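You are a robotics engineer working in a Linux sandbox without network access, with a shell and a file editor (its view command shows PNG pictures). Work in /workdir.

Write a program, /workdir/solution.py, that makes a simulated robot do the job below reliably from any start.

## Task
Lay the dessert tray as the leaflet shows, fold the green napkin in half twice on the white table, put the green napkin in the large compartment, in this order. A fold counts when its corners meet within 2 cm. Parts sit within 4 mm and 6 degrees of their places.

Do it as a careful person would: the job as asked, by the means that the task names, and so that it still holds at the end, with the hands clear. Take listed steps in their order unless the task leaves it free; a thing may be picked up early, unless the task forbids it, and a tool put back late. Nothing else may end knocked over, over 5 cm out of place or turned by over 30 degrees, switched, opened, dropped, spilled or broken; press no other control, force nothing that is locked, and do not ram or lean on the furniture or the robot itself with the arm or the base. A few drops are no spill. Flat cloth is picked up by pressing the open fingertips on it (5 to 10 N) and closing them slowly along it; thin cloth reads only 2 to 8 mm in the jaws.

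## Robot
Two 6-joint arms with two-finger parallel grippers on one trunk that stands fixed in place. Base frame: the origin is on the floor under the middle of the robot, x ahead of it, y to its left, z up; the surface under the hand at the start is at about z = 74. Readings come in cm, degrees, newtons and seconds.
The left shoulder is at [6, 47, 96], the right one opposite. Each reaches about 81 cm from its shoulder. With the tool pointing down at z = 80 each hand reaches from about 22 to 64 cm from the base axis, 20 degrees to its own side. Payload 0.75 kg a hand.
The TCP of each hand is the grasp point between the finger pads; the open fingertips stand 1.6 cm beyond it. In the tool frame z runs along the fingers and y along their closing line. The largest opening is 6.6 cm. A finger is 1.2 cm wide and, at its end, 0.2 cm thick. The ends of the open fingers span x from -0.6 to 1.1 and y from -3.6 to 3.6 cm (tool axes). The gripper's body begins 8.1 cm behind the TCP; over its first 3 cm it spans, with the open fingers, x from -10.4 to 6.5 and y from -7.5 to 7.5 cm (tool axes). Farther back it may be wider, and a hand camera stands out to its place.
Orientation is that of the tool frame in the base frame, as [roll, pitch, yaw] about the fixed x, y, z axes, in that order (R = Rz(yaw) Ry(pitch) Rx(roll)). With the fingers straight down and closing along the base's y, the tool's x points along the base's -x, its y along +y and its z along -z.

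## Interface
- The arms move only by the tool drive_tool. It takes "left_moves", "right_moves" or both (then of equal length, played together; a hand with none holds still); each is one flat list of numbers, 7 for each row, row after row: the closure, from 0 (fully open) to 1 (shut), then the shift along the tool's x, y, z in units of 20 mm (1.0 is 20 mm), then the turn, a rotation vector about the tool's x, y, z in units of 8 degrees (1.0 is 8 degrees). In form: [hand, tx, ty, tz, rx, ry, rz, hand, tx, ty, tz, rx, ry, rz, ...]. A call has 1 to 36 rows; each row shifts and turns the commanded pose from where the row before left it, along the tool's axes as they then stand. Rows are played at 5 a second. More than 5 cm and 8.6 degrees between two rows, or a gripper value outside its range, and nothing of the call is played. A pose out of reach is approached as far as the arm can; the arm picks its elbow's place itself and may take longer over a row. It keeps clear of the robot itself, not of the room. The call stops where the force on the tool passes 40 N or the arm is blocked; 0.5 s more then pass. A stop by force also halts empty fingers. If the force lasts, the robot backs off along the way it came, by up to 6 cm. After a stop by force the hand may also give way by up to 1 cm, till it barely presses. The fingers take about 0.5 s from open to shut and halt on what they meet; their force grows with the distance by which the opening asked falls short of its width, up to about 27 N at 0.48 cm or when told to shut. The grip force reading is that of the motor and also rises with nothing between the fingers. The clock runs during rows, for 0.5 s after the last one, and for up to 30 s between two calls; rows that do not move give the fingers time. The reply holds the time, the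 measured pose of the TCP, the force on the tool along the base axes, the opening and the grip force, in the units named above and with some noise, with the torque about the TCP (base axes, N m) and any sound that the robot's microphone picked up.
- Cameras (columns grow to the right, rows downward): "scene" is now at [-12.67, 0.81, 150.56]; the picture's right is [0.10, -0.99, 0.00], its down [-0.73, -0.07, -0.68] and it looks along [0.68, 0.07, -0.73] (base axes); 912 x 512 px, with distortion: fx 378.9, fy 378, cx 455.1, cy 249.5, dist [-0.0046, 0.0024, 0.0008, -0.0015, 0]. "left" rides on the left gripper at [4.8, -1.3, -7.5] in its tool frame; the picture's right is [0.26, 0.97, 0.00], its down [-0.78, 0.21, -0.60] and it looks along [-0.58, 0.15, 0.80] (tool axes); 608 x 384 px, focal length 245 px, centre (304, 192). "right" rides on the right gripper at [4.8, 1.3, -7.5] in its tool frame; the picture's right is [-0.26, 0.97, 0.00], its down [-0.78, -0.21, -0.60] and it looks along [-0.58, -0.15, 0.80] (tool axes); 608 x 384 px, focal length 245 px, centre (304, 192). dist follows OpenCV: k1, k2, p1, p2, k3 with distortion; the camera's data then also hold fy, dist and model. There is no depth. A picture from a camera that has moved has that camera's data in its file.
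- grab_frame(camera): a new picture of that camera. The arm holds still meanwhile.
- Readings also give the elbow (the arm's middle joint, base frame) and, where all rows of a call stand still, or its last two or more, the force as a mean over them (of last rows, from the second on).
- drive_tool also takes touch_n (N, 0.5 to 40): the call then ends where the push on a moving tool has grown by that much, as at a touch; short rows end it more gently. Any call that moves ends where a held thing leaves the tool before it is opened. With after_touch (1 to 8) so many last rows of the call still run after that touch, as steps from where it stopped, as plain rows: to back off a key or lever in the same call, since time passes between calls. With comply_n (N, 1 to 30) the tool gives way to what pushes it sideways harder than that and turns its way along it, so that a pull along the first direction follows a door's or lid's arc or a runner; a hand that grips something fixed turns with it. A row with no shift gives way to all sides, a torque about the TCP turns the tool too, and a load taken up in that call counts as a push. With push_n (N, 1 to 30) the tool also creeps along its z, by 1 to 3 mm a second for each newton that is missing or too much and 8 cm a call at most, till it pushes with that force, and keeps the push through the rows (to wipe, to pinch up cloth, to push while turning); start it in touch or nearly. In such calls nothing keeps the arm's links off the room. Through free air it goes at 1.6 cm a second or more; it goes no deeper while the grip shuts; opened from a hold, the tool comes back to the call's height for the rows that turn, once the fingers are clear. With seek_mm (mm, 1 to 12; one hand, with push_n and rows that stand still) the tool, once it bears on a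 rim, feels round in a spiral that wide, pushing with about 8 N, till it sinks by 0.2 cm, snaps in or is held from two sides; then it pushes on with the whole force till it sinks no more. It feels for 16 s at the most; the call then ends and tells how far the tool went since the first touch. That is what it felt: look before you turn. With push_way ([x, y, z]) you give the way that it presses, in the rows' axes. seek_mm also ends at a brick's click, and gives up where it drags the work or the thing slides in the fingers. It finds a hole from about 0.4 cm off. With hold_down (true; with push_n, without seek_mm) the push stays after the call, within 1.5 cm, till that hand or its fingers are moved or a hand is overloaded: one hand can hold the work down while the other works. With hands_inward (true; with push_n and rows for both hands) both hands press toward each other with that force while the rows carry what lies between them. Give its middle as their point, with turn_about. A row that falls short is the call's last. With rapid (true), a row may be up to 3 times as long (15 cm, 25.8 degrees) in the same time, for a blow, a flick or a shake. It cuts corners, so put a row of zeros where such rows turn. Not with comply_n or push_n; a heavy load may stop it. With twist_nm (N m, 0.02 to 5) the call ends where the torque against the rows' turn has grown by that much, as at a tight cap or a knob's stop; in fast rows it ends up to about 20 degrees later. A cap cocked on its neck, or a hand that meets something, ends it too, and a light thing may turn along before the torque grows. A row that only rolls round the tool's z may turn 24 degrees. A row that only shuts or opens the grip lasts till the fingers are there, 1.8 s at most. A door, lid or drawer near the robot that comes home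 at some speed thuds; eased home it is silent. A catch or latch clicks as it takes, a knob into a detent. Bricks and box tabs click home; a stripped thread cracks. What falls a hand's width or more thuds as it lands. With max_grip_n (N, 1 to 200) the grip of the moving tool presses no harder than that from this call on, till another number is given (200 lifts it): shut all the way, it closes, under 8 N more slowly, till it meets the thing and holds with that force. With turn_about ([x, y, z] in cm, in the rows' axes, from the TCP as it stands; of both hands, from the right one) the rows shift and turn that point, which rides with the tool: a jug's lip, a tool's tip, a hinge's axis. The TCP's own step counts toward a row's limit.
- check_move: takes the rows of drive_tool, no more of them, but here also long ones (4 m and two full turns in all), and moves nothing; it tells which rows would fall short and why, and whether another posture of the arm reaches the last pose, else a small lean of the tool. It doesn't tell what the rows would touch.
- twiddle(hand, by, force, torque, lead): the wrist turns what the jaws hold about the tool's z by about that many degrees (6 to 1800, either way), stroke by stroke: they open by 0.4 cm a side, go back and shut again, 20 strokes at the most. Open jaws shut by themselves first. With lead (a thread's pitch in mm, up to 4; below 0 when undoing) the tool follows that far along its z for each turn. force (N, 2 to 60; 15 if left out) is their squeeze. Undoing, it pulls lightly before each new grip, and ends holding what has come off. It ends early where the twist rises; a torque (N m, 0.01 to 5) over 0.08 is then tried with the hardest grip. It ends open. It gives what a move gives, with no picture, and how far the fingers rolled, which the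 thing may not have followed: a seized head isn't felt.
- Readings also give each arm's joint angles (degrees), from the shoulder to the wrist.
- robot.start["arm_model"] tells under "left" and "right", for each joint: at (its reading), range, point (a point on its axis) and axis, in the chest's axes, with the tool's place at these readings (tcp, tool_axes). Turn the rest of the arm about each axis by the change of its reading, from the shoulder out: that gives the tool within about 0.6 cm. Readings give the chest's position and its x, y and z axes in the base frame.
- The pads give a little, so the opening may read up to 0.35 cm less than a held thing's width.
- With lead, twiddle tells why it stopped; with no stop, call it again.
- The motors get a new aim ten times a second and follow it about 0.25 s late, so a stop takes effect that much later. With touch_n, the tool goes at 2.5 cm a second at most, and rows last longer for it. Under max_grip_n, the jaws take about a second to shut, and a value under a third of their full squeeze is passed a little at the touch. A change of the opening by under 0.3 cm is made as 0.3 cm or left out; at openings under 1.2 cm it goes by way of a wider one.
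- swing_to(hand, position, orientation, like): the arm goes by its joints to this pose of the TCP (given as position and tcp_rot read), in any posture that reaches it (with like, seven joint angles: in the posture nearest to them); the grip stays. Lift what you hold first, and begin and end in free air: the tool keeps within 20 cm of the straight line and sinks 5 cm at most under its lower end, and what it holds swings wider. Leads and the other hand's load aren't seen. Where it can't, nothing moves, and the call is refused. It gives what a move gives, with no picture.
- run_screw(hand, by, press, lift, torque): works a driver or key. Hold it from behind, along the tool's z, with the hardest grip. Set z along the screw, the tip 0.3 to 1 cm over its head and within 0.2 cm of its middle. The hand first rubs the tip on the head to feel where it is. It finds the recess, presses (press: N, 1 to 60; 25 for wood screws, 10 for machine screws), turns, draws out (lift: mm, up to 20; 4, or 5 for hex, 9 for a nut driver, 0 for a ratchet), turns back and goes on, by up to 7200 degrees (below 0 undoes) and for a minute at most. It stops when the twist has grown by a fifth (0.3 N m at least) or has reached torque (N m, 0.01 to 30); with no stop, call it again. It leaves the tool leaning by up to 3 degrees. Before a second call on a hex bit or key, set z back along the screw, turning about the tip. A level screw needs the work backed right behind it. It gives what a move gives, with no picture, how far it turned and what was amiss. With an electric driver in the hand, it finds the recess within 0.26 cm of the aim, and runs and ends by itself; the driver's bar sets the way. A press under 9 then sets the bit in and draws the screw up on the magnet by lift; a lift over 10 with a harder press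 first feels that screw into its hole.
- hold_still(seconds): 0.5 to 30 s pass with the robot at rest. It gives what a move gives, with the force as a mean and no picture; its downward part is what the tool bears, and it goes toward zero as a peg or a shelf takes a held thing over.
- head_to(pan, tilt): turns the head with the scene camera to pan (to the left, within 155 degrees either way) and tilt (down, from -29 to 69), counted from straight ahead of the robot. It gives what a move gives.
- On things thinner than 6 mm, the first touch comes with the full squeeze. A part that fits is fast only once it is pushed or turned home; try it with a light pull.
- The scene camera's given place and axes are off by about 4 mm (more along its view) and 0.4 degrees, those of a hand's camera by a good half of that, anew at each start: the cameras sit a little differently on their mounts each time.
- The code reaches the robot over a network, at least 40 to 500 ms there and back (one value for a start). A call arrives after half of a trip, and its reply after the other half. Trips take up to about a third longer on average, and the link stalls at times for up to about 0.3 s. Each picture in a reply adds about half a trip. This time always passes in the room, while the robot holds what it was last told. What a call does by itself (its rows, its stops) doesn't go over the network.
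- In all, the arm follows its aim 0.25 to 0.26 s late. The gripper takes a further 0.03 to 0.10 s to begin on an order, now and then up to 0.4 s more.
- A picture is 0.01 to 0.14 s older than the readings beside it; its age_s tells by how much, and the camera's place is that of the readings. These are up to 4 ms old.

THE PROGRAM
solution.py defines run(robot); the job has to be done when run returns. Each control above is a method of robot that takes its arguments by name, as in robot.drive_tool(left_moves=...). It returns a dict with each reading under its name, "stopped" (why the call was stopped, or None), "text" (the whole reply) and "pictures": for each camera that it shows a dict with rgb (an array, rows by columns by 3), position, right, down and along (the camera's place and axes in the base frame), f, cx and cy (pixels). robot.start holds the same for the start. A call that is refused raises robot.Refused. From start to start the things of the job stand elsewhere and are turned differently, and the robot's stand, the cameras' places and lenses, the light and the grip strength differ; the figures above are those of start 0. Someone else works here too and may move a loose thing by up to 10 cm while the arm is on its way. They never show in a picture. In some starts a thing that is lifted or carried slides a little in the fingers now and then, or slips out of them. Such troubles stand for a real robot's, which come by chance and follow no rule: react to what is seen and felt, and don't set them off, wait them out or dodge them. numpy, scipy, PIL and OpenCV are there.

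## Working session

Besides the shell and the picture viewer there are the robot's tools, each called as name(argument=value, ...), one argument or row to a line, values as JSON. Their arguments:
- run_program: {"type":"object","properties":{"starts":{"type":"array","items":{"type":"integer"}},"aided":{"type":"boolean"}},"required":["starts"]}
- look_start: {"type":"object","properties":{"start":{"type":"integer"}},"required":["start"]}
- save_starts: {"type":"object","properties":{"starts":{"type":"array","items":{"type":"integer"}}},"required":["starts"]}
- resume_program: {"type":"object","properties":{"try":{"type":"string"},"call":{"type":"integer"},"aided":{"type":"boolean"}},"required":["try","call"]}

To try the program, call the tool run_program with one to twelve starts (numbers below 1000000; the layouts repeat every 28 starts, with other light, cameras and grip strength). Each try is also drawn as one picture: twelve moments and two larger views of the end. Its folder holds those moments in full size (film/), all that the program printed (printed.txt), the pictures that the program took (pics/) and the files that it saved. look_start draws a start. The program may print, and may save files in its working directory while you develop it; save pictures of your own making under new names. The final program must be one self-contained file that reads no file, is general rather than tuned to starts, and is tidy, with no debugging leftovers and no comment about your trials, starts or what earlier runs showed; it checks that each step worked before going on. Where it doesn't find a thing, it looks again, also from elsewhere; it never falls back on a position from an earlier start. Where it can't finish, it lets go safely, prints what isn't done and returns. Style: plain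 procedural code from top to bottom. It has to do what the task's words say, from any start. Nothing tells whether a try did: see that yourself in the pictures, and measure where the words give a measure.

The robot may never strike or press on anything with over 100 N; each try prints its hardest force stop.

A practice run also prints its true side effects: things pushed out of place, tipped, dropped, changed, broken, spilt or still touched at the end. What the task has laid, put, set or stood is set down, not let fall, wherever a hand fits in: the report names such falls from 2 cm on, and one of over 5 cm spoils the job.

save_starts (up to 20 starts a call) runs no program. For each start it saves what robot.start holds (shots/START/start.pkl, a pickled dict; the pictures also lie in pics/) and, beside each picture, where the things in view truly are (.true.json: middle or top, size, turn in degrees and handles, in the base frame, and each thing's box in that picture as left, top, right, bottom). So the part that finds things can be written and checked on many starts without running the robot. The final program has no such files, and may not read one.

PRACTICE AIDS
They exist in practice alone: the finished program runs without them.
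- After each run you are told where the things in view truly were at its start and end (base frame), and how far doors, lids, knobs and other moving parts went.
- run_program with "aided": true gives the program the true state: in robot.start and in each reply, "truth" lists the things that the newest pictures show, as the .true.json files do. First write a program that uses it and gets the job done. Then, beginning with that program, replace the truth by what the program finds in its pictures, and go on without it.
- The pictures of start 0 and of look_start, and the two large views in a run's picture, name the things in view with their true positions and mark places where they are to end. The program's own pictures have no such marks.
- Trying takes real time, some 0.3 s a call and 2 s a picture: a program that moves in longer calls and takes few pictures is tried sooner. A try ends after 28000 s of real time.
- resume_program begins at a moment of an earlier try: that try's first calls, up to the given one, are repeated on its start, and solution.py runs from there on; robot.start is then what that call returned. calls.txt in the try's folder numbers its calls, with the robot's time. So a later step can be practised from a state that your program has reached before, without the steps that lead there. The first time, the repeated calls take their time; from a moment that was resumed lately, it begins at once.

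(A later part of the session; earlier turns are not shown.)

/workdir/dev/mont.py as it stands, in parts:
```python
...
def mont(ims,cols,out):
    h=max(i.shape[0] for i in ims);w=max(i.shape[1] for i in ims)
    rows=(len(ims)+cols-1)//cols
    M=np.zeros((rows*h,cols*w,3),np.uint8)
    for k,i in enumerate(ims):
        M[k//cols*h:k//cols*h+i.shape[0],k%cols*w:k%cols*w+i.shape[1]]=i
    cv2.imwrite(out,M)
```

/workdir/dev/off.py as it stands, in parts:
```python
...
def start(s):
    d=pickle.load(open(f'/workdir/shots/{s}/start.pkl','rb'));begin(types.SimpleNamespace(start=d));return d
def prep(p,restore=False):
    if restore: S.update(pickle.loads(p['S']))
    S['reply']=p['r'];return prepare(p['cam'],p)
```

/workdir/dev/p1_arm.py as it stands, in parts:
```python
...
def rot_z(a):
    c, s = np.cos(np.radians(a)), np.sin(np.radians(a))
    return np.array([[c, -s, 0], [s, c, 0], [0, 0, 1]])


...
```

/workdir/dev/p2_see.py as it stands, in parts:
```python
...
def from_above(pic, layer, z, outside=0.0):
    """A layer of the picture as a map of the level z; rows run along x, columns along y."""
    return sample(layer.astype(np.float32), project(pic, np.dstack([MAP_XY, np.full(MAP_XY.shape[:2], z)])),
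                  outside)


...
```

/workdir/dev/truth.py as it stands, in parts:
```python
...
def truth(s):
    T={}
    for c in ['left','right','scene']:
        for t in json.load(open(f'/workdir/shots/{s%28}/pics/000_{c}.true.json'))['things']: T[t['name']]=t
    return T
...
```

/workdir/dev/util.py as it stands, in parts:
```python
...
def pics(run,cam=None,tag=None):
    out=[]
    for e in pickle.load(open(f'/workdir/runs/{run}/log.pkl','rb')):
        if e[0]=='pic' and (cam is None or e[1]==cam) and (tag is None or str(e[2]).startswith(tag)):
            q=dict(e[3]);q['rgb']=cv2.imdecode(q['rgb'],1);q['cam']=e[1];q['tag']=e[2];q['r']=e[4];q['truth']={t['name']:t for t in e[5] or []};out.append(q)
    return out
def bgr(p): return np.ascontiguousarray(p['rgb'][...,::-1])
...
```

```bash
cd /workdir/dev; cat p1_arm.py
```

```text
"""Lay the dessert tray, fold the napkin in half twice and put it in the large compartment.

Lengths are in cm and angles in degrees; places are in the base frame unless said otherwise.
"""
import itertools

import cv2
import numpy as np
from scipy import ndimage
from scipy.optimize import least_squares
from scipy.spatial.transform import Rotation

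TABLE = 74.0                                    # height of the table top
TIP = 1.6                                       # fingertips beyond the TCP
OPENING = 6.6
SIDE = {"left": 1, "right": -1}
UP = np.array([0.0, 0.0, 1.0])
FLANGE = np.array([[0.0, 0, 1], [0, 1, 0], [-1, 0, 0]])     # tool axes in the last link
# Usual size of an arm's errors: joint offsets, camera shift and turn, base shift and tilt, link lengths.
ARM_ERRORS = np.array([0.8, 0.3, 0.3, 3, 1.5, 3] + [0.2] * 3 + [0.25] * 3 + [0.4, 0.4, 0.2, 0.35, 0.35, 0.15, 0.15])
NO_ERROR = np.zeros(19)

S = {}                                          # all that is known about the robot and the room


# ---------------------------------------------------------------- geometry

def rot_x(a):
    c, s = np.cos(np.radians(a)), np.sin(np.radians(a))
    return np.array([[1, 0, 0], [0, c, -s], [0, s, c]])


def rot_y(a):
    c, s = np.cos(np.radians(a)), np.sin(np.radians(a))
    return np.array([[c, 0, s], [0, 1, 0], [-s, 0, c]])


def rot_z(a):
    c, s = np.cos(np.radians(a)), np.sin(np.radians(a))
    return np.array([[c, -s, 0], [s, c, 0], [0, 0, 1]])


def rot_vec(v):
    return cv2.Rodrigues(np.radians(np.asarray(v, float)))[0]


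def turn_of(R):
    return Rotation.from_matrix(R).as_rotvec(degrees=True)


def norm(v):
    return np.linalg.norm(v, axis=-1)


def unit(v):
    return v / np.maximum(norm(v), 1e-9)[..., None]


def wrap(a, period=360):
    return (a + period / 2) % period - period / 2


def heading(v):
    return np.degrees(np.arctan2(v[1], v[0]))


def at(place, z):
    return np.array([place[0], place[1], z], float)


# ---------------------------------------------------------------- the arms

def shoulder(hand):
    return np.array([6.0, 47.0 * SIDE[hand], 96.0])


def bearing(hand, place):
    return heading(at(place, 0) - shoulder(hand))


def tool_axes(yaw, lean=0.0, toward=None):
    """Fingers down and camera facing yaw; then the fingers swing by lean, by default toward yaw."""
    toward = yaw if toward is None else toward
    return rot_z(toward) @ rot_y(-lean) @ rot_z(yaw - toward) @ np.diag([-1.0, 1, -1])


def forward(hand, q, error=NO_ERROR):
    """The tool's pose at these joint angles, on an arm that is built with these errors."""
    q = q + error[:6]
    upper = rot_x(error[15]) @ rot_y(error[16]) @ rot_z(q[0]) @ rot_y(q[1])
    fore = upper @ rot_y(q[2] - 90)
    R = fore @ rot_x(q[3]) @ rot_y(q[4]) @ rot_x(q[5]) @ FLANGE
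    wrist = shoulder(hand) + error[12:15] + upper @ [6, 0, 30 + error[17]] + (30 + error[18]) * fore[:, 0]
    return wrist + 20 * R[:, 2], R


def inverse(hand, p, R):
    """Joint angles for a pose; beyond the reach, those of the stretched arm."""
    wrist = p - 20 * R[:, 2] - shoulder(hand)
    upper, crank = np.hypot(30, 6), np.degrees(np.arctan2(6, 30))
    d = np.clip(norm(wrist), 5, upper + 29.999)
    rise = np.degrees(np.arcsin(wrist[2] / norm(wrist)))
    a = np.degrees(np.arccos((upper ** 2 + d * d - 900) / (2 * upper * d)))
    b = np.degrees(np.arccos((900 + d * d - upper ** 2) / (60 * d)))
    M = (rot_z(heading(wrist)) @ rot_y(b - rise)).T @ R @ FLANGE.T
    last = np.degrees([np.arctan2(M[1, 0], -M[2, 0]), np.arccos(np.clip(M[0, 0], -1, 1)),
                       np.arctan2(M[0, 1], M[0, 2])])
    return np.array([heading(wrist), 90 - rise - a - crank, a + b + crank, *last])


def ease(hand, p, R):
    """Degrees left to the nearest joint limit or stretched posture; below 0 the pose is unusable."""
    q = inverse(hand, p, R)
    return min(67.5 - q[1], q[1] + 70, q[2] - 34, 165 - q[2], 120 - abs(q[3]),
               q[4] - 10, 120 - q[4], 168 - abs(q[5]))


def read_joints(hand):
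    R = Rotation.from_euler("xyz", S["reply"][hand + "_tcp_rot"], degrees=True).as_matrix()
    return inverse(hand, np.array(S["reply"][hand + "_position"], float), R)


def tcp(hand):
    """The true pose of the tool: the readings, corrected by the errors that the calibration found."""
    return forward(hand, read_joints(hand), S["error"][hand])


def joints_for(hand, p, R):
    """What the joints read when the tool truly has this pose."""
    plain = inverse(hand, p, R)
    q = plain - S["error"][hand][:6]
    return q + plain - inverse(hand, *forward(hand, q, S["error"][hand]))


def width(hand):
    return S["reply"][hand + "_gripper_width"]


def drive(rows, **options):
    """Play rows for one or both hands; returns why the robot stopped, or None."""
    for first in range(0, len(next(iter(rows.values()))), 36):
        moves = {hand + "_moves": [float(v) for row in rows[hand][first:first + 36] for v in row]
                 for hand in rows}
        S["reply"] = S["robot"].drive_tool(**moves, **options)
        if S["reply"]["stopped"]:
            for hand in rows:
                S["lead"][hand] = np.zeros(6)
            return S["reply"]["stopped"]
    return None


def command_for(q, lead):
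    """The command under which the soft joints rest at q, each having last moved in the sense of lead."""
    fore = np.sin(np.radians(q[1] + q[2]))
    load = 0.37 * np.sin(np.radians(q[1] + 11)) + 0.36 * fore
    friction = np.array([0.15, 0.45 + 0.78 * load, 0.42, 0.15, 0.2, 0.2])
    return q + lead * friction - np.array([0, 1.9 * load, 0.4 * fore, 0, 0, 0])


def follow(paths, rest=0, spread=1, **options):
    """Take each hand through its list of poses, with at least spread rows from one to the next."""
    commands = {}
    for hand, poses in paths.items():
        q, lead = read_joints(hand), S["lead"][hand]
        commands[hand] = [command_for(q, lead)]
        for p, R in poses:
            goal = joints_for(hand, p, R)
            moving = abs(goal - q) > [0.05, 0.07, 0.08, 0.15, 0.15, 0.3]
            lead, q = np.where(moving, np.sign(goal - q), lead), np.where(moving, goal, q)
            commands[hand].append(command_for(q, lead))
        S["lead"][hand] = lead
    rows = {hand: [] for hand in paths}
    for k in range(len(next(iter(paths.values())))):
        for pieces in itertools.count(spread):
            new = {}
            for hand in paths:
                poses = [forward(hand, q) for q in np.linspace(*commands[hand][k:k + 2], pieces + 1)]
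                new[hand] = [np.r_[S["closure"][hand], R0.T @ (p1 - p0) / 2, turn_of(R0.T @ R1) / 8]
                             for (p0, R0), (p1, R1) in zip(poses, poses[1:])]
            if all(norm(row[1:4]) < 2.45 and norm(row[4:]) < 1.06 for hand in new for row in new[hand]):
                break
        for hand in paths:
            rows[hand] += new[hand]
    for hand in paths:
        rows[hand] += [[S["closure"][hand], 0, 0, 0, 0, 0, 0]] * rest
    return drive(rows, **options)


def move(goals, step=3.0, rest=0, **options):
    """Take each hand along straight lines through its waypoints, in step with the other hand."""
    paths = {hand: [tcp(hand)] for hand in goals}
    for k in range(len(next(iter(goals.values())))):
        legs = {hand: (goals[hand][k][0] - paths[hand][-1][0],
                       turn_of(paths[hand][-1][1].T @ goals[hand][k][1])) for hand in goals}
        n = int(np.ceil(max(max(norm(shift) / step, norm(turn) / 7.5, 0.5) for shift, turn in legs.values())))
        for hand, (shift, turn) in legs.items():
            p, R = paths[hand][-1]
            paths[hand] += [(p + shift * i / n, R @ rot_vec(turn * i / n)) for i in range(1, n + 1)]
    return follow({hand: path[1:] for hand, path in paths.items()}, rest, **options)


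def settle(goals, within=0.12):
    """Correct the hands till they read their goal poses."""
    for _ in range(4):
        off = {hand: [goal] for hand, goal in goals.items() if norm(goal[0] - tcp(hand)[0]) > within}
        if not off or follow(off, rest=1, spread=3):
            break


def way(hand, p, R):
    """Four waypoints to a pose, along which the wrist rolls the way round that its joint allows."""
    p0, R0 = tcp(hand)
    roll0, roll1 = inverse(hand, p0, R0)[5], inverse(hand, p, R)[5]
    swing = turn_of((R0 @ rot_z(-roll0)).T @ R @ rot_z(-roll1))
    return [(p0 + t * (p - p0), R0 @ rot_z(-roll0) @ rot_vec(t * swing) @ rot_z(roll0 + t * (roll1 - roll0)))
            for t in (0.25, 0.5, 0.75, 1.0)]


def set_jaws(hands, opening, steps=1, **options):
    rows = {}
    for hand in hands:
        closures = np.linspace(S["closure"][hand], np.clip(1 - opening / OPENING, 0, 1), steps + 1)[1:]
        rows[hand] = [[c, 0, 0, 0, 0, 0, 0] for c in closures]
        S["closure"][hand] = closures[-1]
    return drive(rows, **options)


def park(*hands):
    """Lift the hands and take them to their own sides, out of the scene camera's view of the work."""
    goals = {}
    for hand in hands:
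        p, R = tcp(hand)
        home = np.array([27.0, 67.0 * SIDE[hand], 100.0])
        if norm(p - home) > 3:
            goals[hand] = [(at(q, max(q[2], 95.0)), Q) for q, Q in [(p, R)] + way(hand, home, tool_axes(0))]
    if goals:
        move(goals, step=4.0)
```

```bash
cd /workdir/dev; cat p2_see.py
```

```text
# ---------------------------------------------------------------- pictures

# A finger's two outline edges, from its tip backward: tool x, distance from the gripping face, tool z.
FINGER_EDGES = np.array([[[0.854, 0.174, 1.6], [1.457, 1.478, -1.4]],
                         [[-0.102, -0.007, 1.6], [-1.161, 0.284, -1.4]]])


def given_axes(shot):
    u, _, v = np.linalg.svd(np.column_stack([shot["right"], shot["down"], shot["along"]]))
    return u @ v


def prepare(camera, shot):
    """A picture without distortion and colour cast, in which the table's brightness is about 1."""
    lens = np.array([[shot["f"], 0, shot["cx"] - 0.5], [0, shot.get("fy", shot["f"]), shot["cy"] - 0.5],
                     [0, 0, 1]])
    rgb = np.asarray(shot["rgb"], np.float32)
    if shot.get("dist") is not None:
        maps = cv2.initUndistortRectifyMap(lens, np.array(shot["dist"], float), None, lens,
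                                           rgb.shape[1::-1], cv2.CV_32FC1)
        rgb = np.clip(cv2.remap(rgb, *maps, cv2.INTER_CUBIC, borderMode=cv2.BORDER_REPLICATE), 0, 255)
    rgb = cv2.GaussianBlur(rgb, (0, 0), 0.7)
    some = rgb[::4, ::4].reshape(-1, 3)
    pale = some[(some.min(1) > 0.62 * some.max(1)) & (some[:, 1] > 80) & (some.max(1) < 250)]
    if len(pale) > 300:
        S["white"][camera] = np.median(pale[pale[:, 1] >= np.median(pale[:, 1])], axis=0)
    rgb = rgb / S["white"][camera]
    red, green, blue = np.moveaxis(np.log(rgb + 0.06), 2, 0)
    pic = {"camera": camera, "lens": lens, "rgb": rgb, "light": rgb @ np.float32([0.3, 0.6, 0.1]),
           "warm": red - blue, "rosy": red + blue - 2 * green, "green": green - np.maximum(red, blue - 0.1),
           "given": (np.array(shot["position"], float), given_axes(shot))}
    pic["wood"] = ((pic["warm"] > 0.2) & (green - blue > 0.07) & (pic["light"] < 0.45 + pic["warm"])).astype(np.float32)
    pic["fingers"] = np.zeros(rgb.shape[:2], np.float32)
    if camera in SIDE:
        offset, turn = S["mount"][camera]
        R = pic["given"][1] @ turn.T
        pic["joints"], pic["gap"] = inverse(camera, pic["given"][0] - R @ offset, R), width(camera)
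        for side in (-1, 1):
            (a, a2), (b, b2) = project(pic, finger_edges(pic, side), mount(camera, S["error"][camera]))
            wedge = np.int32([a + 900 * unit(a2 - a), a, b, b + 900 * unit(b2 - b)])
            cv2.fillPoly(pic["fingers"], [wedge], 1.0)
        dark = (pic["light"] < 0.5) & (np.ptp([red, green, blue], axis=0) < 0.14)
        dark = ndimage.binary_opening(dark, np.ones((7, 7)))
        knuckles = dark & (ndimage.distance_transform_edt(pic["fingers"] == 0) < 70)
        pic["fingers"] = cv2.dilate(np.maximum(pic["fingers"], knuckles), np.ones((5, 5)))
    pic["eye"] = eye(pic, S["error"][camera])
    return pic


def look(camera):
    return prepare(camera, S["robot"].grab_frame(camera=camera)["pictures"][camera])


def mount(hand, error):
    """A hand camera's true place and axes in its tool frame."""
    offset, turn = S["mount"][hand]
    return offset + error[6:9], rot_vec(error[9:12]) @ turn


def eye(pic, error):
    """The true place and axes of the camera that took the picture."""
    if pic["camera"] not in SIDE:
        return pic["given"][0] + error[:3], rot_vec(error[3:]) @ pic["given"][1]
    p, R = forward(pic["camera"], pic["joints"] + error[:6])
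    offset, turn = mount(pic["camera"], error)
    return p + R @ offset, R @ turn


def project(pic, points, view=None):
    place, axes = pic["eye"] if view is None else view
    q = (points - place) @ axes @ pic["lens"].T
    return np.where(q[..., 2:] > 0.5, q[..., :2] / np.maximum(q[..., 2:], 0.5), -1e4)


def on_level(pic, pixels, z, view=None):
    """Where the rays through the pixels reach the height z."""
    place, axes = pic["eye"] if view is None else view
    pixels = np.asarray(pixels, float)
    rays = np.concatenate([pixels, np.ones_like(pixels[..., :1])], -1) @ (axes @ np.linalg.inv(pic["lens"])).T
    return place + rays * (z - place[2]) / np.minimum(rays[..., 2:], -1e-3)


def sample(layer, pixels, outside=0.0):
    return ndimage.map_coordinates(layer, [pixels[..., 1], pixels[..., 0]], order=1, cval=outside)


def across(pic, points, along, outward, view=None):
    """Pixels of points on an edge, the edge's outward normals there and the pixels to a cm outward."""
    pixels = project(pic, points, view)
    run = unit(project(pic, points + 0.05 * along, view) - pixels)
    normals = np.stack([run[:, 1], -run[:, 0]], 1)
    scale = np.sum((project(pic, points + 0.05 * outward, view) - pixels) * normals, 1) / 0.05
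    return pixels, normals * np.sign(scale)[:, None], abs(scale)


def snap(pixels, normals, reach, response, least):
    """Shift each pixel along its normal to where response(pixels) peaks; also which of them found one."""
    steps = np.arange(-reach, reach + 0.1, 0.5)
    values = response(pixels[:, None] + steps[:, None] * normals[:, None])
    best, each = values.argmax(1), np.arange(len(pixels))
    k = np.clip(best, 1, len(steps) - 2)
    before, peak, after = values[each, k - 1], values[each, k], values[each, k + 1]
    shift = steps[k] + np.clip(0.25 * (before - after) / np.minimum(before + after - 2 * peak, -1e-6), -1, 1)
    return pixels + shift[:, None] * normals, (k == best) & (peak > least)


def finger_edges(pic, side):
    return (FINGER_EDGES + [0, pic["gap"] / 2, 0]) * [1, side, 1]


def match_fingers(pics, reach=18):
    """Points on the fingers' edges (tool frame), with the pixels and normals at which they are seen."""
    pic, light = pics[0], np.mean([p["light"] for p in pics], axis=0)
    points, along, outward = [], [], []
    for side in (-1, 1):
        edges = finger_edges(pic, side)
        for edge, other in (edges, edges[::-1]):
            for t in np.linspace(0.1, 0.9, 6):
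                points.append(edge[0] + t * (edge[1] - edge[0]))
                along.append(edge[1] - edge[0])
                outward.append(edge[1] - other[1])
    view = mount(pic["camera"], S["error"][pic["camera"]])
    pixels, normals, _ = across(pic, np.array(points), np.array(along), np.array(outward), view)
    n = normals[:, None]
    pixels, ok = snap(pixels, normals, reach,
                      lambda q: (sample(light, q + n) - sample(light, q - n))
                      * (sample(light, q - 3 * n) < 0.5), 0.06)
    return np.array(points)[ok], pixels[ok], normals[ok]


# ---------------------------------------------------------------- the tray

TRAY_HALF = np.array([11.3, 18.5])
TRAY_FLOOR = 0.5
RINGS = [(-7.0, 3.0, 1.11, 0.4), (0.5, 2.405, 1.11, 0.4), (7.4, 2.117, 0.81, 0.2)]   # u, radius, top, width
RING_ROW = -8.52
COMPARTMENT = np.array([0.0, 7.2, TRAY_FLOOR])
RIM_TOP, RIM_FOOT = -1, -2


def tray_outline():
    """Points on the tray's ridges and outer edges (tray frame), their normals and each ridge's width."""
    rows = []
    for u, radius, top, wide in RINGS:
        for a in np.arange(0, 360, 12):
            rows.append([*([u, RING_ROW, top] + radius * rot_z(a)[:, 0]), *rot_z(a)[:, 0], wide])
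    lines = [((-9.5, -3.785, 1.77), (9.5, -3.785, 1.77), (0, 1, 0), 0.6, 20)]
    for s in (-1, 1):
        v = -15.01 + 2.05 * s
        lines.append(((-6, v, 0.79), (6, v, 0.79), (0, 1, 0), 0.25, 14))
        lines.append(((6.94 * s, -16.4, 0.79), (6.94 * s, -13.6, 0.79), (1, 0, 0), 0.25, 5))
        for kind, z, inset in ((RIM_TOP, 1.64, 0.0), (RIM_FOOT, 0.1, 0.17)):
            u, v = s * (TRAY_HALF - inset)
            lines.append(((u, -16.5, z), (u, 16.5, z), (s, 0, 0), kind, 28))
            lines.append(((-9.3, v, z), (9.3, v, z), (0, s, 0), kind, 16))
    for a, b, normal, kind, count in lines:
        rows += [[*point, *normal, kind] for point in np.linspace(a, b, count)]
    rows = np.array(rows, float)
    return rows[:, :3], rows[:, 3:6], rows[:, 6]


TRAY_POINTS, TRAY_NORMALS, TRAY_KINDS = tray_outline()


def from_tray(points, tray=None):
    tray = S["tray"] if tray is None else tray
    return np.asarray(points, float) @ rot_z(tray[2]).T + at(tray, TABLE)


def in_tray(points):
    return (np.asarray(points, float) - at(S["tray"], TABLE)) @ rot_z(S["tray"][2])


def match_tray(pic, view, tray, reach):
    """The tray's points that the picture shows, with the pixels and normals at which it shows them."""
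    points, outward = from_tray(TRAY_POINTS, tray), TRAY_NORMALS @ rot_z(tray[2]).T
    pixels, normals, scale = across(pic, points, np.cross(outward, UP), outward, view)
    facing = np.sum((view[0] - points) * outward, 1) / (view[0][2] - TABLE)
    shown = (TRAY_KINDS > 0) | np.where(TRAY_KINDS == RIM_TOP, facing < 0, facing > 0.25)
    light, wood, n = pic["light"], pic["wood"], normals[:, None]
    crest = np.clip(0.3 * TRAY_KINDS * scale, 0, 5)[:, None, None] * n
    flank = np.clip(0.5 * TRAY_KINDS * scale + 1.2, 1.5, 8)[:, None, None] * n

    def response(q):
        a, b = (sample(light, q + s * crest) - sample(light, q + s * flank) for s in (-1, 1))
        ridge = (np.minimum(a, b) / 2 + (a + b) / 4) / (sample(light, q) + 0.03)
        ridge *= sample(wood, q + flank) * sample(wood, q - flank)
        rim = (sample(light, q + n) - sample(light, q - n)) * 0.5
        rim *= sample(wood, q - 4 * n) * (1 - sample(wood, q + 4 * n, 1))
        return np.where(TRAY_KINDS[:, None] > 0, ridge, rim) * (sample(pic["fingers"], q, 1) == 0)

    pixels, ok = snap(pixels, normals, reach, response, 0.03)
    return TRAY_POINTS[ok & shown], pixels[ok & shown], normals[ok & shown]


def misfit(pic, view, points, pixels, normals):
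    return np.sum((project(pic, points, view) - pixels) * normals, 1)


def tamed(residuals, scale):
    """Residuals whose squares grow only slowly beyond scale, so that wrong matches count little."""
    return np.sign(residuals) * scale * np.sqrt(np.log1p((residuals / scale) ** 2))


def fit_tray(pic, tray, reaches, slack=(1e-3, 1e-3), view=None):
    """Fit the tray's place and turn; the camera may give way by slack (cm, degrees)."""
    place, axes = pic["eye"] if view is None else view
    x = np.zeros(9)
    spread = np.repeat([3.0, *slack], 3)

    def view_of(x):
        return place + x[3:6], rot_vec(x[6:]) @ axes

    for reach in reaches:
        points, pixels, normals = match_tray(pic, view_of(x), tray + x[:3], reach)

        def residuals(x):
            off = misfit(pic, view_of(x), from_tray(points, tray + x[:3]), pixels, normals)
            return np.r_[tamed(off, reach / 5), x / spread]

        fit = least_squares(residuals, x, max_nfev=15)
        x = fit.x
    good = abs(fit.fun[:-9]) < 0.6
    return tray + x[:3], view_of(x), (points[good], pixels[good], normals[good])


CELL = 0.25                                     # cm to a cell of the maps of the table
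MAP_ORIGIN = np.array([15.0, -75.0])
MAP_XY = MAP_ORIGIN + CELL * np.stack(np.mgrid[:340, :620], -1)


def from_above(pic, layer, z, outside=0.0):
    """A layer of the picture as a map of the level z; rows run along x, columns along y."""
    return sample(layer.astype(np.float32), project(pic, np.dstack([MAP_XY, np.full(MAP_XY.shape[:2], z)])),
                  outside)


def find_tray(pic):
    """Search the scene picture for the tray; None if it is not seen."""
    wood = ndimage.binary_opening(from_above(pic, pic["wood"], TABLE + 1) > 0.5, iterations=2)
    labels, count = ndimage.label(ndimage.binary_fill_holes(wood))
    fits = []
    for k in 1 + np.flatnonzero(np.bincount(labels.ravel(), minlength=count + 1)[1:] * CELL ** 2 > 350):
        middle, size, turn = cv2.minAreaRect(MAP_XY[labels == k].astype(np.float32))
        if abs(np.sort(size) - 2 * TRAY_HALF - 1).max() < 4:
            for half_turn in (0, 180):
                guess = np.array([*middle, wrap(turn + half_turn + 90 * (size[0] > size[1]))])
                tray, _, matches = fit_tray(pic, guess, (6, 4, 2.5), (0.1, 0.1))
                fits.append((len(matches[0]), list(tray)))
    return np.array(max(fits)[1]) if fits and max(fits)[0] > 60 else None


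def sight_tray(pic):
    """Match the tray in a hand camera's picture whose axes may be off by several degrees."""
    grid = np.stack(np.mgrid[4:pic["light"].shape[1]:8, 4:pic["light"].shape[0]:8], -1).reshape(-1, 2)
    grid = grid[sample(pic["fingers"], grid) == 0]
    wood, (place, axes) = sample(pic["wood"], grid) > 0.5, pic["eye"]

    def overlap(turn):
        seen = in_tray(on_level(pic, grid, TABLE + 1, (place, axes @ rot_vec(turn))))
        return np.sum((abs(seen[:, :2]) < TRAY_HALF + 0.2).all(1) == wood)

    turn = max(itertools.product(range(-8, 9, 2), range(-8, 9, 2), range(-6, 7, 3)), key=overlap)
    return fit_tray(pic, S["tray"], (14, 10, 7, 5, 3, 2.5), (0.5, 3), (place, axes @ rot_vec(turn)))[2]
```

```bash
cd /workdir/dev; cat p3_parts.py; cat t4.py off.py util.py truth.py devrun.py x1.py mont.py
```

```text
# ---------------------------------------------------------------- the parts

def turned(*profile):
    """Points on a round body with the given (radius, height) profile."""
    return np.array([rot_z(a) @ [r, 0, z] for r, z in profile for a in range(0, 360, 10)])


HANDLE = np.array([[u, s * v, z] for u in (-6.05, 0.65) for s in (-1, 1)
                   for v, z in ((0.45, 0.0), (0.6, 0.15), (0.6, 0.75), (0.45, 0.9))])
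SPOUT = np.array([2.35, 0.0, 5.0])

# In the leaflet's order. pieces: convex bodies that make up the coloured outline; place: the foot's place
# in the tray's frame; hold: the point that the fingers take, where the part is so wide; squeeze in newtons.
PARTS = {
    "mousse glass": dict(colour="brown", pieces=[turned((2.3, 0.7), (2.55, 5.6))], radius=2.8, height=6.4,
                         place=(-7.0, RING_ROW, TRAY_FLOOR), hold=(0, 0, 4.4), wide=5.6, squeeze=22),
    "cherry": dict(colour="red", pieces=[turned((0.55, 0), (0.95, 0.4), (1.13, 1), (0.95, 1.6), (0.45, 2))],
                   radius=1.15, height=2.0, place=(-7.0, RING_ROW, 6.1), hold=(0, 0, 1.0), wide=2.3, squeeze=8),
    "cream jug": dict(colour="blue", radius=2.1, height=5.0,
                      pieces=[turned((1.9, 0), (2.1, 1.5), (2.1, 2.6), (1.75, 4.2)), turned((1.75, 4.2), (1.9, 5))],
                      place=(0.5, RING_ROW, TRAY_FLOOR), hold=(0, 0, 2.2), wide=4.2, squeeze=20),
    "jug lid": dict(colour="blue", radius=1.9, height=2.7,
                    pieces=[turned((1.9, 0.7), (1.9, 0.9), (0.6, 1.3)), turned((1.3, 0), (1.4, 0.7)),
                            turned((0.55, 1.3), (0.75, 2.3), (0.45, 2.7))],
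                    place=(0.5, RING_ROW, 4.8), hold=(0, 0, 2.2), wide=1.5, squeeze=14),
    "macaron": dict(colour="pink", pieces=[turned((1.3, 0), (1.7, 0.4), (1.7, 1.55), (1.2, 1.95))], radius=1.7,
                    height=2.0, place=(7.4, RING_ROW, TRAY_FLOOR), hold=(0, 0, 1.15), wide=3.4, squeeze=8),
    "small spoon": dict(colour="blue", pieces=[HANDLE], radius=1.2, height=1.1,
                        place=(0.0, -15.0, TRAY_FLOOR), hold=(-1.6, 0, 0.8), wide=1.2, squeeze=20),
}


def colour_mask(pic, colour):
    warm, rosy = pic["warm"], pic["rosy"]
    if colour == "blue":
        mask = (warm < -0.25) & (pic["green"] < 0.02)
    elif colour == "brown":
        mask = (warm > 0.05) & (rosy > -0.03) & (rosy < 0.3) & (pic["light"] < 0.45 + 0.6 * warm)
    else:
        mask = (rosy > 0.3) & ((warm > 0.72 * rosy) == (colour == "red"))
    return mask & (pic["fingers"] == 0)


def standing(place, yaw=0.0):
    """The pose of an upright part whose foot is at that place."""
    return np.array(place, float), rot_z(yaw)


def hulls(pic, name, pose):
    """Each piece's outline in the picture: its pixels and the points of the part that they show."""
    found = []
    for piece in PARTS[name]["pieces"]:
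        pixels = project(pic, pose[0] + piece @ pose[1].T).astype(np.float32)
        order = cv2.convexHull(pixels, returnPoints=False).ravel()
        found.append((pixels[order], piece[order]))
    return found


def silhouette(pic, name, pose):
    mask = np.zeros(pic["light"].shape, np.uint8)
    for pixels, _ in hulls(pic, name, pose):
        cv2.fillConvexPoly(mask, np.int32(np.round(pixels * 8)), 1, shift=3)
    return mask


def match_part(pic, name, pose, reach):
    """Points on the part's outline, with the pixels and normals at which they are seen, and their share."""
    outlines, points, normals = hulls(pic, name, pose), [], []
    for pixels, piece in outlines:
        pixels, piece = np.vstack([pixels, pixels[0]]), np.vstack([piece, piece[0]])
        run = np.diff(pixels, axis=0)
        length = np.r_[0, np.cumsum(norm(run) + 1e-6)]
        for t in np.linspace(0, length[-1], 48, endpoint=False):
            k = np.searchsorted(length, t, "right") - 1
            share = (t - length[k]) / (length[k + 1] - length[k])
            pixel = (pixels[k] + share * run[k]).tolist()
            if all(cv2.pointPolygonTest(other, pixel, True) < 0.1 for other, _ in outlines):
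                points.append(piece[k] + share * (piece[k + 1] - piece[k]))
                normals.append([run[k, 1], -run[k, 0]])
    points, normals = np.array(points), unit(np.array(normals, float))
    pixels = project(pic, pose[0] + points @ pose[1].T)
    in_view = sample(pic["fingers"], pixels, 1) == 0
    colour = PARTS[name]["colour"]
    mask = (pic["rosy"] > 0.3 if colour in ("red", "pink") else colour_mask(pic, colour)).astype(np.float32)
    n = normals[:, None]

    def response(q):
        step = norm(np.stack([sample(c, q + n) - sample(c, q - n) for c in np.moveaxis(pic["rgb"], 2, 0)], -1))
        return step * sample(mask, q - 3 * n) * (1 - sample(mask, q + 3 * n)) * (sample(pic["fingers"], q + 3 * n, 1) == 0)

    pixels, ok = snap(pixels, normals, reach, response, 0.04)
    return (points[ok], pixels[ok], normals[ok]), max(in_view.sum(), 12)


def fit_part(pic, name, pose, spread, reaches=(1.2, 0.6, 0.3, 0.15), axes=np.eye(3)):
    """Fit a part's outline; it may shift and turn by spread along and about the axes. Also tells how well."""
    middle = np.array(PARTS[name]["hold"], float)
    centre = pose[0] + pose[1] @ middle
    scale = pic["lens"][0, 0] / norm(centre - pic["eye"][0])
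    x, spread = np.zeros(6), np.maximum(spread, 1e-3)

    def pose_of(x):
        R = rot_vec(axes @ x[3:]) @ pose[1]
        return centre + axes @ x[:3] - R @ middle, R

    for reach in np.maximum(np.array(reaches) * scale, 2.5):
        (points, pixels, normals), expected = match_part(pic, name, pose_of(x), reach)

        def residuals(x):
            p, R = pose_of(x)
            return np.r_[tamed(misfit(pic, pic["eye"], p + points @ R.T, pixels, normals), reach / 4) / 2,
                         x / spread]

        fit = least_squares(residuals, x, x_scale=spread, max_nfev=15)
        x = fit.x
    return pose_of(x), np.sum(abs(fit.fun[:-6]) < reach / 6) / expected


def on_table(name):
    """How far a part that stands on a level may be from where it is thought to be."""
    return [1.0, 1.0, 0.1, 0, 0, 10.0 if name == "small spoon" else 0]


def bowl_contrast(pic, pose):
    """How much the strip beyond the spoon's handle differs from the ground to both sides of it."""
    def strip(v):
        points = [(u, v * (1 if u < 2.6 else 2), 0.6) for u in np.linspace(1.0, 5.6, 30)]
        return sample(pic["light"], project(pic, pose[0] + points @ pose[1].T), np.nan)

    left, right = strip(0.9), strip(-0.9)
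    middle = np.array([strip(v) for v in np.linspace(-0.55, 0.55, 9)])
    differs = np.maximum(np.minimum(left, right) - middle, middle - np.maximum(left, right)).max(0)
    return np.mean(np.clip(np.nan_to_num(differs), 0, 0.15))


def search_part(pic, name, mask, z=TABLE):
    """The pose at which the part's silhouette fits the mask best, and the fit from 0 to 1."""
    labels, _ = ndimage.label(mask)
    middle = np.vstack(PARTS[name]["pieces"]).mean(0)
    best = 0.0, None
    for k, box in enumerate(ndimage.find_objects(labels), 1):
        rows, columns = np.nonzero(labels[box] == k)
        pixel = np.array([columns.mean() + box[1].start, rows.mean() + box[0].start])
        centre = on_level(pic, pixel, z + middle[2])
        if len(rows) < 20 or norm(centre[:2] - [50, 0]) > 75:
            continue
        for yaw in range(0, 180, 10) if name == "small spoon" else [0]:
            shape = silhouette(pic, name, standing(centre - rot_z(yaw) @ middle, yaw))
            x, y, w, h = cv2.boundingRect(shape)
            rim = max(2, int(0.2 * np.sqrt(shape.sum())))
            inner = np.pad(shape[y:y + h, x:x + w], rim)
            band = ndimage.binary_dilation(inner, iterations=rim) - inner.astype(float)
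            kernel = inner / max(inner.sum(), 1) - 0.8 * band / max(band.sum(), 1)
            anchor = np.clip(np.round(pixel).astype(int) - [x, y] + rim, 0, np.array(kernel.shape[::-1]) - 1)
            scores = cv2.filter2D((labels[box] == k).astype(float), -1, kernel, anchor=anchor.tolist(),
                                  borderType=cv2.BORDER_CONSTANT)
            if scores.max() > best[0]:
                row, column = np.unravel_index(scores.argmax(), scores.shape)
                found = on_level(pic, [column + box[1].start, row + box[0].start], z + middle[2])
                best = scores.max(), standing(found - rot_z(yaw) @ middle, yaw)
    if best[1] is None:
        return None, 0.0
    pose, _ = fit_part(pic, name, best[1], np.multiply(on_table(name), [1, 1, 0, 1, 1, 1]), (0.6, 0.3))
    if name == "small spoon":
        other = pose[0] + 2 * pose[1] @ at(middle, 0), pose[1] @ rot_z(180)
        pose = max(pose, other, key=lambda pose: bowl_contrast(pic, pose))
    return pose, best[0]


# ---------------------------------------------------------------- the table as a whole

def pixel_grid(pic):
    return np.stack(np.meshgrid(*map(np.arange, pic["light"].shape[::-1])), -1)


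def find_table_edge(pic):
    """The x at which the table's top begins."""
    light = from_above(pic, pic["light"], TABLE)[:88, (MAP_XY[0, :, 1] > -10) & (MAP_XY[0, :, 1] < 45)]
    rise = np.median(light[2:] - light[:-2], axis=1)
    steep = np.flatnonzero(rise > min(0.05, rise.max() / 2))
    return MAP_XY[steep[-1], 0, 0]


def find_leaflet(pic):
    """The middle and heading of the leaflet's lower edge, from the two dark drawings in its lowest row."""
    dark = ndimage.binary_opening(from_above(pic, pic["wood"] * (pic["light"] < 0.5), TABLE + 4.2) > 0.5,
                                  iterations=2)
    labels, count = ndimage.label(dark)
    blobs = []
    for k in range(1, count + 1):
        middle, size, _ = cv2.minAreaRect(MAP_XY[labels == k].astype(np.float32))
        if 3 < min(size) < 10 and 8 < max(size) < 19:
            blobs.append(np.array(middle))
    pairs = [(a, b) for a, b in itertools.permutations(blobs, 2)
             if abs(norm(a - b) - 13.5) < 1.5 and abs(heading(a - b) - 90) < 30]
    if not pairs:
        return None
    a, b = min(pairs, key=lambda pair: pair[0][0] + pair[1][0])
    facing = heading(a - b) - 90
    return np.r_[a - 2.5 * rot_z(facing)[:2, 0], facing]


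def before_leaflet(points):
    """How far points lie in front of the leaflet's lower edge or to its side."""
    local = (points[..., :2] - S["leaflet"][:2]) @ rot_z(S["leaflet"][2])[:2, :2]
    return np.maximum(-local[..., 0], abs(local[..., 1]) - 21 - 0.3 * np.maximum(local[..., 0], 0))


def find_parts(pic, names):
    """Search a picture for these parts, on the table or lying loose in the tray."""
    ground = on_level(pic, pixel_grid(pic), TABLE + 2)
    free = (before_leaflet(ground) > -2) & (ground[..., 0] > S["edge"] - 3) & (abs(ground[..., 1]) < 66)
    free &= ground[..., 0] < S["edge"] + 60
    off_tray = (abs(in_tray(on_level(pic, pixel_grid(pic), TABLE + 1))[..., :2]) > TRAY_HALF + 1).any(-1)
    for name, pose in S["parts"].items():
        if name not in names:
            free &= cv2.dilate(silhouette(pic, name, pose), np.ones((5, 5))) == 0
    found = {}
    for name in sorted(names, key=lambda name: -PARTS[name]["height"]):
        colour = PARTS[name]["colour"]
        mask = colour_mask(pic, colour) & free & (off_tray | (colour != "brown"))
        pose, score = search_part(pic, name, ndimage.binary_fill_holes(ndimage.binary_closing(mask)))
        S.setdefault("scores", {})[name] = score
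        if score > 0.5:
            found[name] = pose
            free &= cv2.dilate(silhouette(pic, name, pose), np.ones((3, 3))) == 0
    return found


# ---------------------------------------------------------------- calibration

def adjust(pics, sightings):
    """Find the errors of arms and cameras, and the places of things, that explain all that was seen.

    A sighting is a picture's number, a thing's name and the thing's matches in that picture.
    """
    own = {hand: [pic for pic in pics if pic["camera"] == hand] for hand in SIDE}
    fingers = {hand: match_fingers(own[hand]) for hand in SIDE if own[hand]}
    things = {"tray": standing(at(S["tray"], TABLE), S["tray"][2]), **S["parts"]}
    spread = np.r_[[0.5] * 3, [0.4] * 3, ARM_ERRORS, ARM_ERRORS, [3.0] * 3 * len(things)]

    def unpack(x):
        poses = {name: (p + at(move, 0), rot_z(move[2]) @ R if name in ("tray", "small spoon") else R)
                 for (name, (p, R)), move in zip(things.items(), x[44:].reshape(-1, 3))}
        return {"scene": x[:6], "left": x[6:25], "right": x[25:44]}, poses

    def residuals(x):
        (error, poses), rows = unpack(x), [x / spread]
        views = [eye(pic, error[pic["camera"]]) for pic in pics]
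        for k, name, (points, pixels, normals) in sightings:
            off = misfit(pics[k], views[k], poses[name][0] + points @ poses[name][1].T, pixels, normals)
            rows.append(tamed(off, scale) * (0.8 if name == "tray" else 0.4))
        for hand, edges in fingers.items():
            rows.append(tamed(misfit(own[hand][0], mount(hand, error[hand]), *edges), scale))
        return np.concatenate(rows)

    x = np.r_[S["error"]["scene"], S["error"]["left"], S["error"]["right"], np.zeros(3 * len(things))]
    for scale in (10.0, 3.0, 1.0):
        x = least_squares(residuals, x, x_scale=spread, max_nfev=8).x
    S["error"], S["parts"] = unpack(x)
    p, R = S["parts"].pop("tray")
    S["tray"] = np.r_[p[:2], heading(R[:, 0])]
    for pic in pics:
        pic["eye"] = eye(pic, S["error"][pic["camera"]])


def calibrate(pics):
    """Calibrate both arms and all cameras on pictures of the tray, the first from the scene camera."""
    matches = [fit_tray(pics[0], S["tray"], (2.5,), (0.1, 0.1))[2]] + [sight_tray(pic) for pic in pics[1:]]
    adjust(pics, [(k, "tray", m) for k, m in enumerate(matches) if len(m[0]) > 60])
    S["edge"], S["leaflet"] = find_table_edge(pics[0]), find_leaflet(pics[0])
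    S["parts"] = find_parts(pics[0], PARTS)
    sightings = []
    for k, pic in enumerate(pics):
        sightings.append((k, "tray", match_tray(pic, pic["eye"], S["tray"], 3)))
        for name, pose in S["parts"].items():
            if sample(pic["fingers"], project(pic, pose[0][None]), 1)[0] == 0:
                seen, fit = fit_part(pic, name, pose, on_table(name), (1.2, 0.4))
                if fit > 0.6:
                    sightings.append((k, name, match_part(pic, name, seen, 2.5)[0]))
    adjust(pics, sightings)


def begin(robot):
    S.clear()
    S.update(robot=robot, reply=robot.start, mount={}, lead={}, closure={}, parts={}, error={"scene": np.zeros(6)},
             white={camera: np.float32([180, 180, 180]) for camera in ("scene", *SIDE)})
    for hand in SIDE:
        S["lead"][hand], S["closure"][hand], S["error"][hand] = np.zeros(6), 0.0, NO_ERROR
        (p, R), shot = tcp(hand), robot.start["pictures"][hand]
        S["mount"][hand] = R.T @ (np.array(shot["position"]) - p), R.T @ given_axes(shot)
from off import *
import time
cal={}
for s in (11,16,20,21):
    start(s);t=time.time();run=f'006_start{s}';sc=prep(pics(run,'scene')[0]);S['tray']=find_tray(sc);T=truth(s)
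    calibrate([sc]+[prep(p) for p in pics(run,tag='cal')]);cal[s]={k:S[k] for k in('tray','error','parts','edge','leaflet')}
    print(s,S['tray']-[*T['dessert tray']['centre'][:2],T['dessert tray']['yaw']],S['edge'],T['white table']['top'][0]-31.3,S['leaflet'],T['dessert tray leaflet']['centre'],T['dessert tray leaflet']['yaw']+90,round(time.time()-t))
    for n,(p,R) in S['parts'].items():
        print('  ',n,'%.2f'%S['scores'][n],(p-T[n]['centre'])[:2],'%.0f'%wrap(heading(R[:,0])-T[n]['yaw']) if 'spoon' in n else '',end=' | ')
        for q in pics(run,tag=n)[:5]:
            q=prep(q);(a,A),f=fit_part(q,n,(p,R),np.multiply(on_table(n),[1,1,0,1,1,1]));(b,_),_=fit_part(q,n,(a,A),np.multiply(on_table(n),[1,1,30,1,1,1]));print(q['camera'][0],(a-p)[:2],'%.1f %.2f'%(b[2]-74,f),end=' ')
        print()
pickle.dump(cal,open('cal6.pkl','wb'))
"""offline helpers"""
import devrun,types,os
from util import *
G=devrun.load(*[p for p in ['p1_arm','p2_see','p3_parts','p4_lay','p5_cloth','p6_run'] if os.path.exists(f'/workdir/dev/{p}.py')]);globals().update({k:v for k,v in G.items() if not k.startswith('__')})
def start(s):
    d=pickle.load(open(f'/workdir/shots/{s}/start.pkl','rb'));begin(types.SimpleNamespace(start=d));return d
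def prep(p,restore=False):
    if restore: S.update(pickle.loads(p['S']))
    S['reply']=p['r'];return prepare(p['cam'],p)
import pickle,cv2,numpy as np,glob
from mont import mont
from truth import truth
def pics(run,cam=None,tag=None):
    out=[]
    for e in pickle.load(open(f'/workdir/runs/{run}/log.pkl','rb')):
        if e[0]=='pic' and (cam is None or e[1]==cam) and (tag is None or str(e[2]).startswith(tag)):
            q=dict(e[3]);q['rgb']=cv2.imdecode(q['rgb'],1);q['cam']=e[1];q['tag']=e[2];q['r']=e[4];q['truth']={t['name']:t for t in e[5] or []};out.append(q)
    return out
def bgr(p): return np.ascontiguousarray(p['rgb'][...,::-1])
np.set_printoptions(precision=2,suppress=True,linewidth=200)
import json,pickle,numpy as np
def truth(s):
    T={}
    for c in ['left','right','scene']:
        for t in json.load(open(f'/workdir/shots/{s%28}/pics/000_{c}.true.json'))['things']: T[t['name']]=t
    return T
if __name__=='__main__':
  for s in range(28):
    T=truth(s);o=[]
    for n in ['mousse glass','cherry','cream jug','jug lid','macaron','small spoon']:
        if n not in T: o.append('--');continue
        c=np.array(T[n]['centre'][:2]);o.append(f"{n.split()[-1][:3]} {np.linalg.norm(c-[6,47]):.0f}/{np.linalg.norm(c-[6,-47]):.0f}")
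    t=T['dessert tray'];a=np.radians(t['yaw']);v=np.array([-np.sin(a),np.cos(a)]);c=np.array(t['centre'][:2])
    print(s,' '.join(o),'| tray',c,t['yaw'],'spoonplace %.0f comp %.0f'%(np.linalg.norm(c-14*v-[6,-47]),np.linalg.norm(c+7.2*v-[6,-47])),T.get('white table',{}).get('top'),T.get('dessert tray leaflet',{}).get('centre'))
"""dev-only wrapper: logs every call"""
import pickle,time,cv2,sys,traceback,numpy as np
np.set_printoptions(precision=2,suppress=True,linewidth=220)
class Logged:
    def __init__(s,robot):
        s.robot=robot;s.start=robot.start;s.Refused=robot.Refused;s.log=[];s.last=robot.start;s.t0=time.time();s.truth={};s.n=0;s.S={};s.tag=''
        s.truth.update({t['name']:t for t in robot.start.get('truth') or []})
    def __getattr__(s,name):
        def call(**k):
            r=getattr(s.robot,name)(**k);s.n+=1
            s.truth.update({t['name']:t for t in r.get('truth') or []})
            who='>'.join(f.name for f in traceback.extract_stack()[-5:-1])
            if name=='grab_frame':
                q=dict(r['pictures'][k['camera']]);q['rgb']=cv2.imencode('.png',q['rgb'])[1];q['n']=s.n;q['who']=who
                q['S']=pickle.dumps({a:b for a,b in s.S.items() if a not in('robot','reply')})
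                s.log.append(('pic',k['camera'],s.tag,q,{a:b for a,b in s.last.items() if a!='pictures'},list(s.truth.values())))
            else:
                if 'left_position' in r: s.last=r
                s.log.append((name,k,who,{a:b for a,b in r.items() if a!='pictures'},s.n))
                if r.get('stopped') and 'touch_n' not in k: print('  STOP',s.n,who,r['stopped'][:150])
            return r
        return call
    def save(s):
        pickle.dump(s.log,open('log.pkl','wb'));print('real',round(time.time()-s.t0))
def load(*parts):
    g={}
    for p in parts: exec(compile(open(f'/workdir/dev/{p}.py').read(),p+'.py','exec'),g)
    return g
def go(robot,parts,main):
    g=load(*parts);L=Logged(robot);L.S=g['S'];g['L']=L
    out=sys.stdout;sys.stdout=open('out.txt','w',buffering=1)
    try: g[main](L)
    except Exception: traceback.print_exc(file=sys.stdout);print(traceback.format_exc()[-700:],file=out)
    finally: L.save();sys.stdout=out
def main(robot):
    S.update(robot=robot,reply=robot.start,error={h:np.zeros(12) for h in SIDE},lead={h:np.zeros(6) for h in SIDE},lag={h:JOINT_LAG.copy() for h in SIDE},closure={h:0. for h in SIDE})
    T=L.truth
    def look(c,tag): L.tag=tag;robot.grab_frame(camera=c)
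    park('left','right');S['reply']=robot.head_to(pan=0,tilt=50);look('scene','s')
    def aim(h,c,R,d,ray=(-.40,-.11,.91)):
        m=np.array([1,-SIDE[h],1]);return c-R@((np.array([4.8,1.3,-7.5])+d*np.array(ray))*m)
    def goto(h,p,R,tag,over=None):
        if ease(h,p,R)<0: print('skip',tag,p);return
        w=way(h,p,R)
        if over: p0,R0=tcp(h);w=[(at(q,max(over,q[2])),Q) for q,Q in [(p0,R0)]+w]+[(p,R)]
        move({h:w},rest=1);e=tcp(h)[0]-p;n=L.n;settle({h:(p,R)});print(tag,p,e,L.n-n,tcp(h)[0]-p,S['lag'][h]);look(h,tag)
    t=T['dessert tray'];c=np.array(t['centre'])+rot_z(t['yaw'])@[0,-6,0]
    h='right';az=bearing(h,c)
    for dy,lean,d in [(0,0,30),(70,15,26),(140,0,26),(0,25,28),(-70,0,26),(-140,20,26)]:
        for l in (lean,lean+15,lean+30):
            R=tool_axes(az+dy,l,az);p=aim(h,c,R,d)
            if ease(h,p,R)>0 and (p[0]<52 or p[1]<-30): goto(h,p,R,'cal');break
    def parts(h):
        for n in ['mousse glass','cherry','cream jug','jug lid','macaron','small spoon']:
            c=np.array(T[n]['centre']);az=bearing(h,c)
            if norm((c-shoulder(h))[:2])>62: continue
            for dy,lean,d,ray in [(0,0,17,(-.4,-.1,.91)),(40,10,22,(-.75,-.15,.64)),(-50,10,22,(-.75,-.15,.64))]:
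                R=tool_axes(az+dy,lean,az);p=aim(h,c,R,d,ray);p[2]=max(p[2],83.5)
                if p[0]>27: goto(h,p,R,n)
    parts(h);park(h)
    h='left'
    for p,lean,roll in [([45,30,100],30,0),([36,3,95],0,0),([42,-3,95],35,0),([40,-2,98],35,50),([32,-8,98],35,-50),([32,-8,98],40,-110)]:
        p=np.array(p,float);y=heading(c-p);goto(h,p,tool_axes(y+roll,lean,y),'cal')
    parts(h)
    lf=T['dessert tray leaflet'];Z=rot_z(lf['yaw']+90);c0=at(lf['centre'],74)
    for h,items in(('left',[(13,13),(0,13),(0,4),(13,4)]),('right',[(-12.5,3)]*3)):
        park('left') if h=='right' else 0
        for k,(y,z) in enumerate(items):
            c=c0+Z@[-9.6+z*.53,y+k*.13,z];R=tool_axes(lf['yaw']+90-SIDE[h]*20,32);p=aim(h,c,R,13,(-.5,-.15,.85));p[2]=max(p[2],77.5)
            for b in range(12):
                if ease(h,p,R)<0: p=p-unit(at(p-shoulder(h),0))
            goto(h,p-[4,0,-6],R,'leaf0',88);goto(h,p,R,'leaf');move({h:[(p-[4,0,-6],R)]})
    park('right')
    h='left';goto(h,np.array([35,55,84.]),tool_axes(0),'f')
    for o in (5.5,4,2.5,1.2,0): set_jaws([h],o);look(h,'f')
import cv2,numpy as np,sys
def mont(ims,cols,out):
    h=max(i.shape[0] for i in ims);w=max(i.shape[1] for i in ims)
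    rows=(len(ims)+cols-1)//cols
    M=np.zeros((rows*h,cols*w,3),np.uint8)
    for k,i in enumerate(ims):
        M[k//cols*h:k//cols*h+i.shape[0],k%cols*w:k%cols*w+i.shape[1]]=i
    cv2.imwrite(out,M)
```

```bash
cd /workdir/dev; cat > t5.py <<'E'
from off import *
ims=[]
for s in (11,16,20,21):
    start(s);run=f'006_start{s}';p=pics(run,'scene')[0];sc=prep(p);T=truth(s)
    ims.append(bgr(p))
    dark = ndimage.binary_opening(from_above(sc, sc["wood"] * (sc["light"] < 0.5), TABLE + 4.2) > 0.5,iterations=2)
    labels,count=ndimage.label(dark)
    lf=T['dessert tray leaflet'];print(s,lf)
    Z=rot_z(lf['yaw']+90)
    for k in range(1,count+1):
        m,size,_=cv2.minAreaRect(MAP_XY[labels==k].astype(np.float32))
        l=Z.T@(at(m,0)-at(lf['centre'],0))
        if abs(l[1])<30 and abs(l[0])<20: print('   ',l,np.array(size))
mont(ims,2,'a.png')
E
python t5.py
```

```text
11 {'name': 'dessert tray leaflet', 'centre': [71.2, 11.6, 87.3], 'size': [42.0, 19.3, 26.5], 'yaw': -90.0, 'tilt': 0, 'foot_top_z': [74.0, 100.5], 'box': [298, 108, 466, 229]}
    [ -4.58 -14.22   0.  ] [3.75 9.25]
    [-7.95 -0.98  0.  ] [1.94 1.59]
    [ -8.01 -15.29   0.  ] [1.06 0.88]
    [-6.82  2.03  0.  ] [1.77 2.12]
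    [-2.45 -0.6   0.  ] [5.85 6.17]
16 {'name': 'dessert tray leaflet', 'centre': [72.3, -0.5, 87.3], 'size': [42.0, 19.3, 26.5], 'yaw': -94.0, 'tilt': 0, 'foot_top_z': [74.0, 100.5], 'box': [335, 93, 500, 212]}
    [-19.06 -11.23   0.  ] [4.25 4.  ]
    [ -6.9  -13.74   0.  ] [3.9  9.37]
    [-9.76 -0.93  0.  ] [1.41 0.71]
    [-9.17  2.3   0.  ] [1.41 1.24]
    [-4.83 -0.75  0.  ] [5.48 6.11]
20 {'name': 'dessert tray leaflet', 'centre': [73.6, 15.6, 87.3], 'size': [42.0, 19.3, 26.5], 'yaw': -86.0, 'tilt': 0, 'foot_top_z': [74.0, 100.5], 'box': [247, 96, 427, 226]}
    [-10.53  -0.49   0.  ] [1.77 1.41]
    [-9.8   2.03  0.  ] [3.01 1.77]
    [-10.85 -12.12   0.  ] [0.88 0.88]
    [-10.88 -14.38   0.  ] [0.71 0.71]
    [ -6.04 -13.21   0.  ] [3.5 6.5]
    [-5.07 -0.14  0.  ] [5.51 6.05]
21 {'name': 'dessert tray leaflet', 'centre': [68.1, 6.3, 87.3], 'size': [42.0, 19.3, 26.5], 'yaw': -87.0, 'tilt': 0, 'foot_top_z': [74.0, 100.5], 'box': [275, 81, 451, 225]}
    [-10.11  -0.02   0.  ] [2.12 1.77]
    [ -7.42 -13.05   0.  ] [3.75 8.75]
    [-9.25  3.38  0.  ] [1.24 1.41]
    [-5.01  0.01  0.  ] [5.38 6.01]
```

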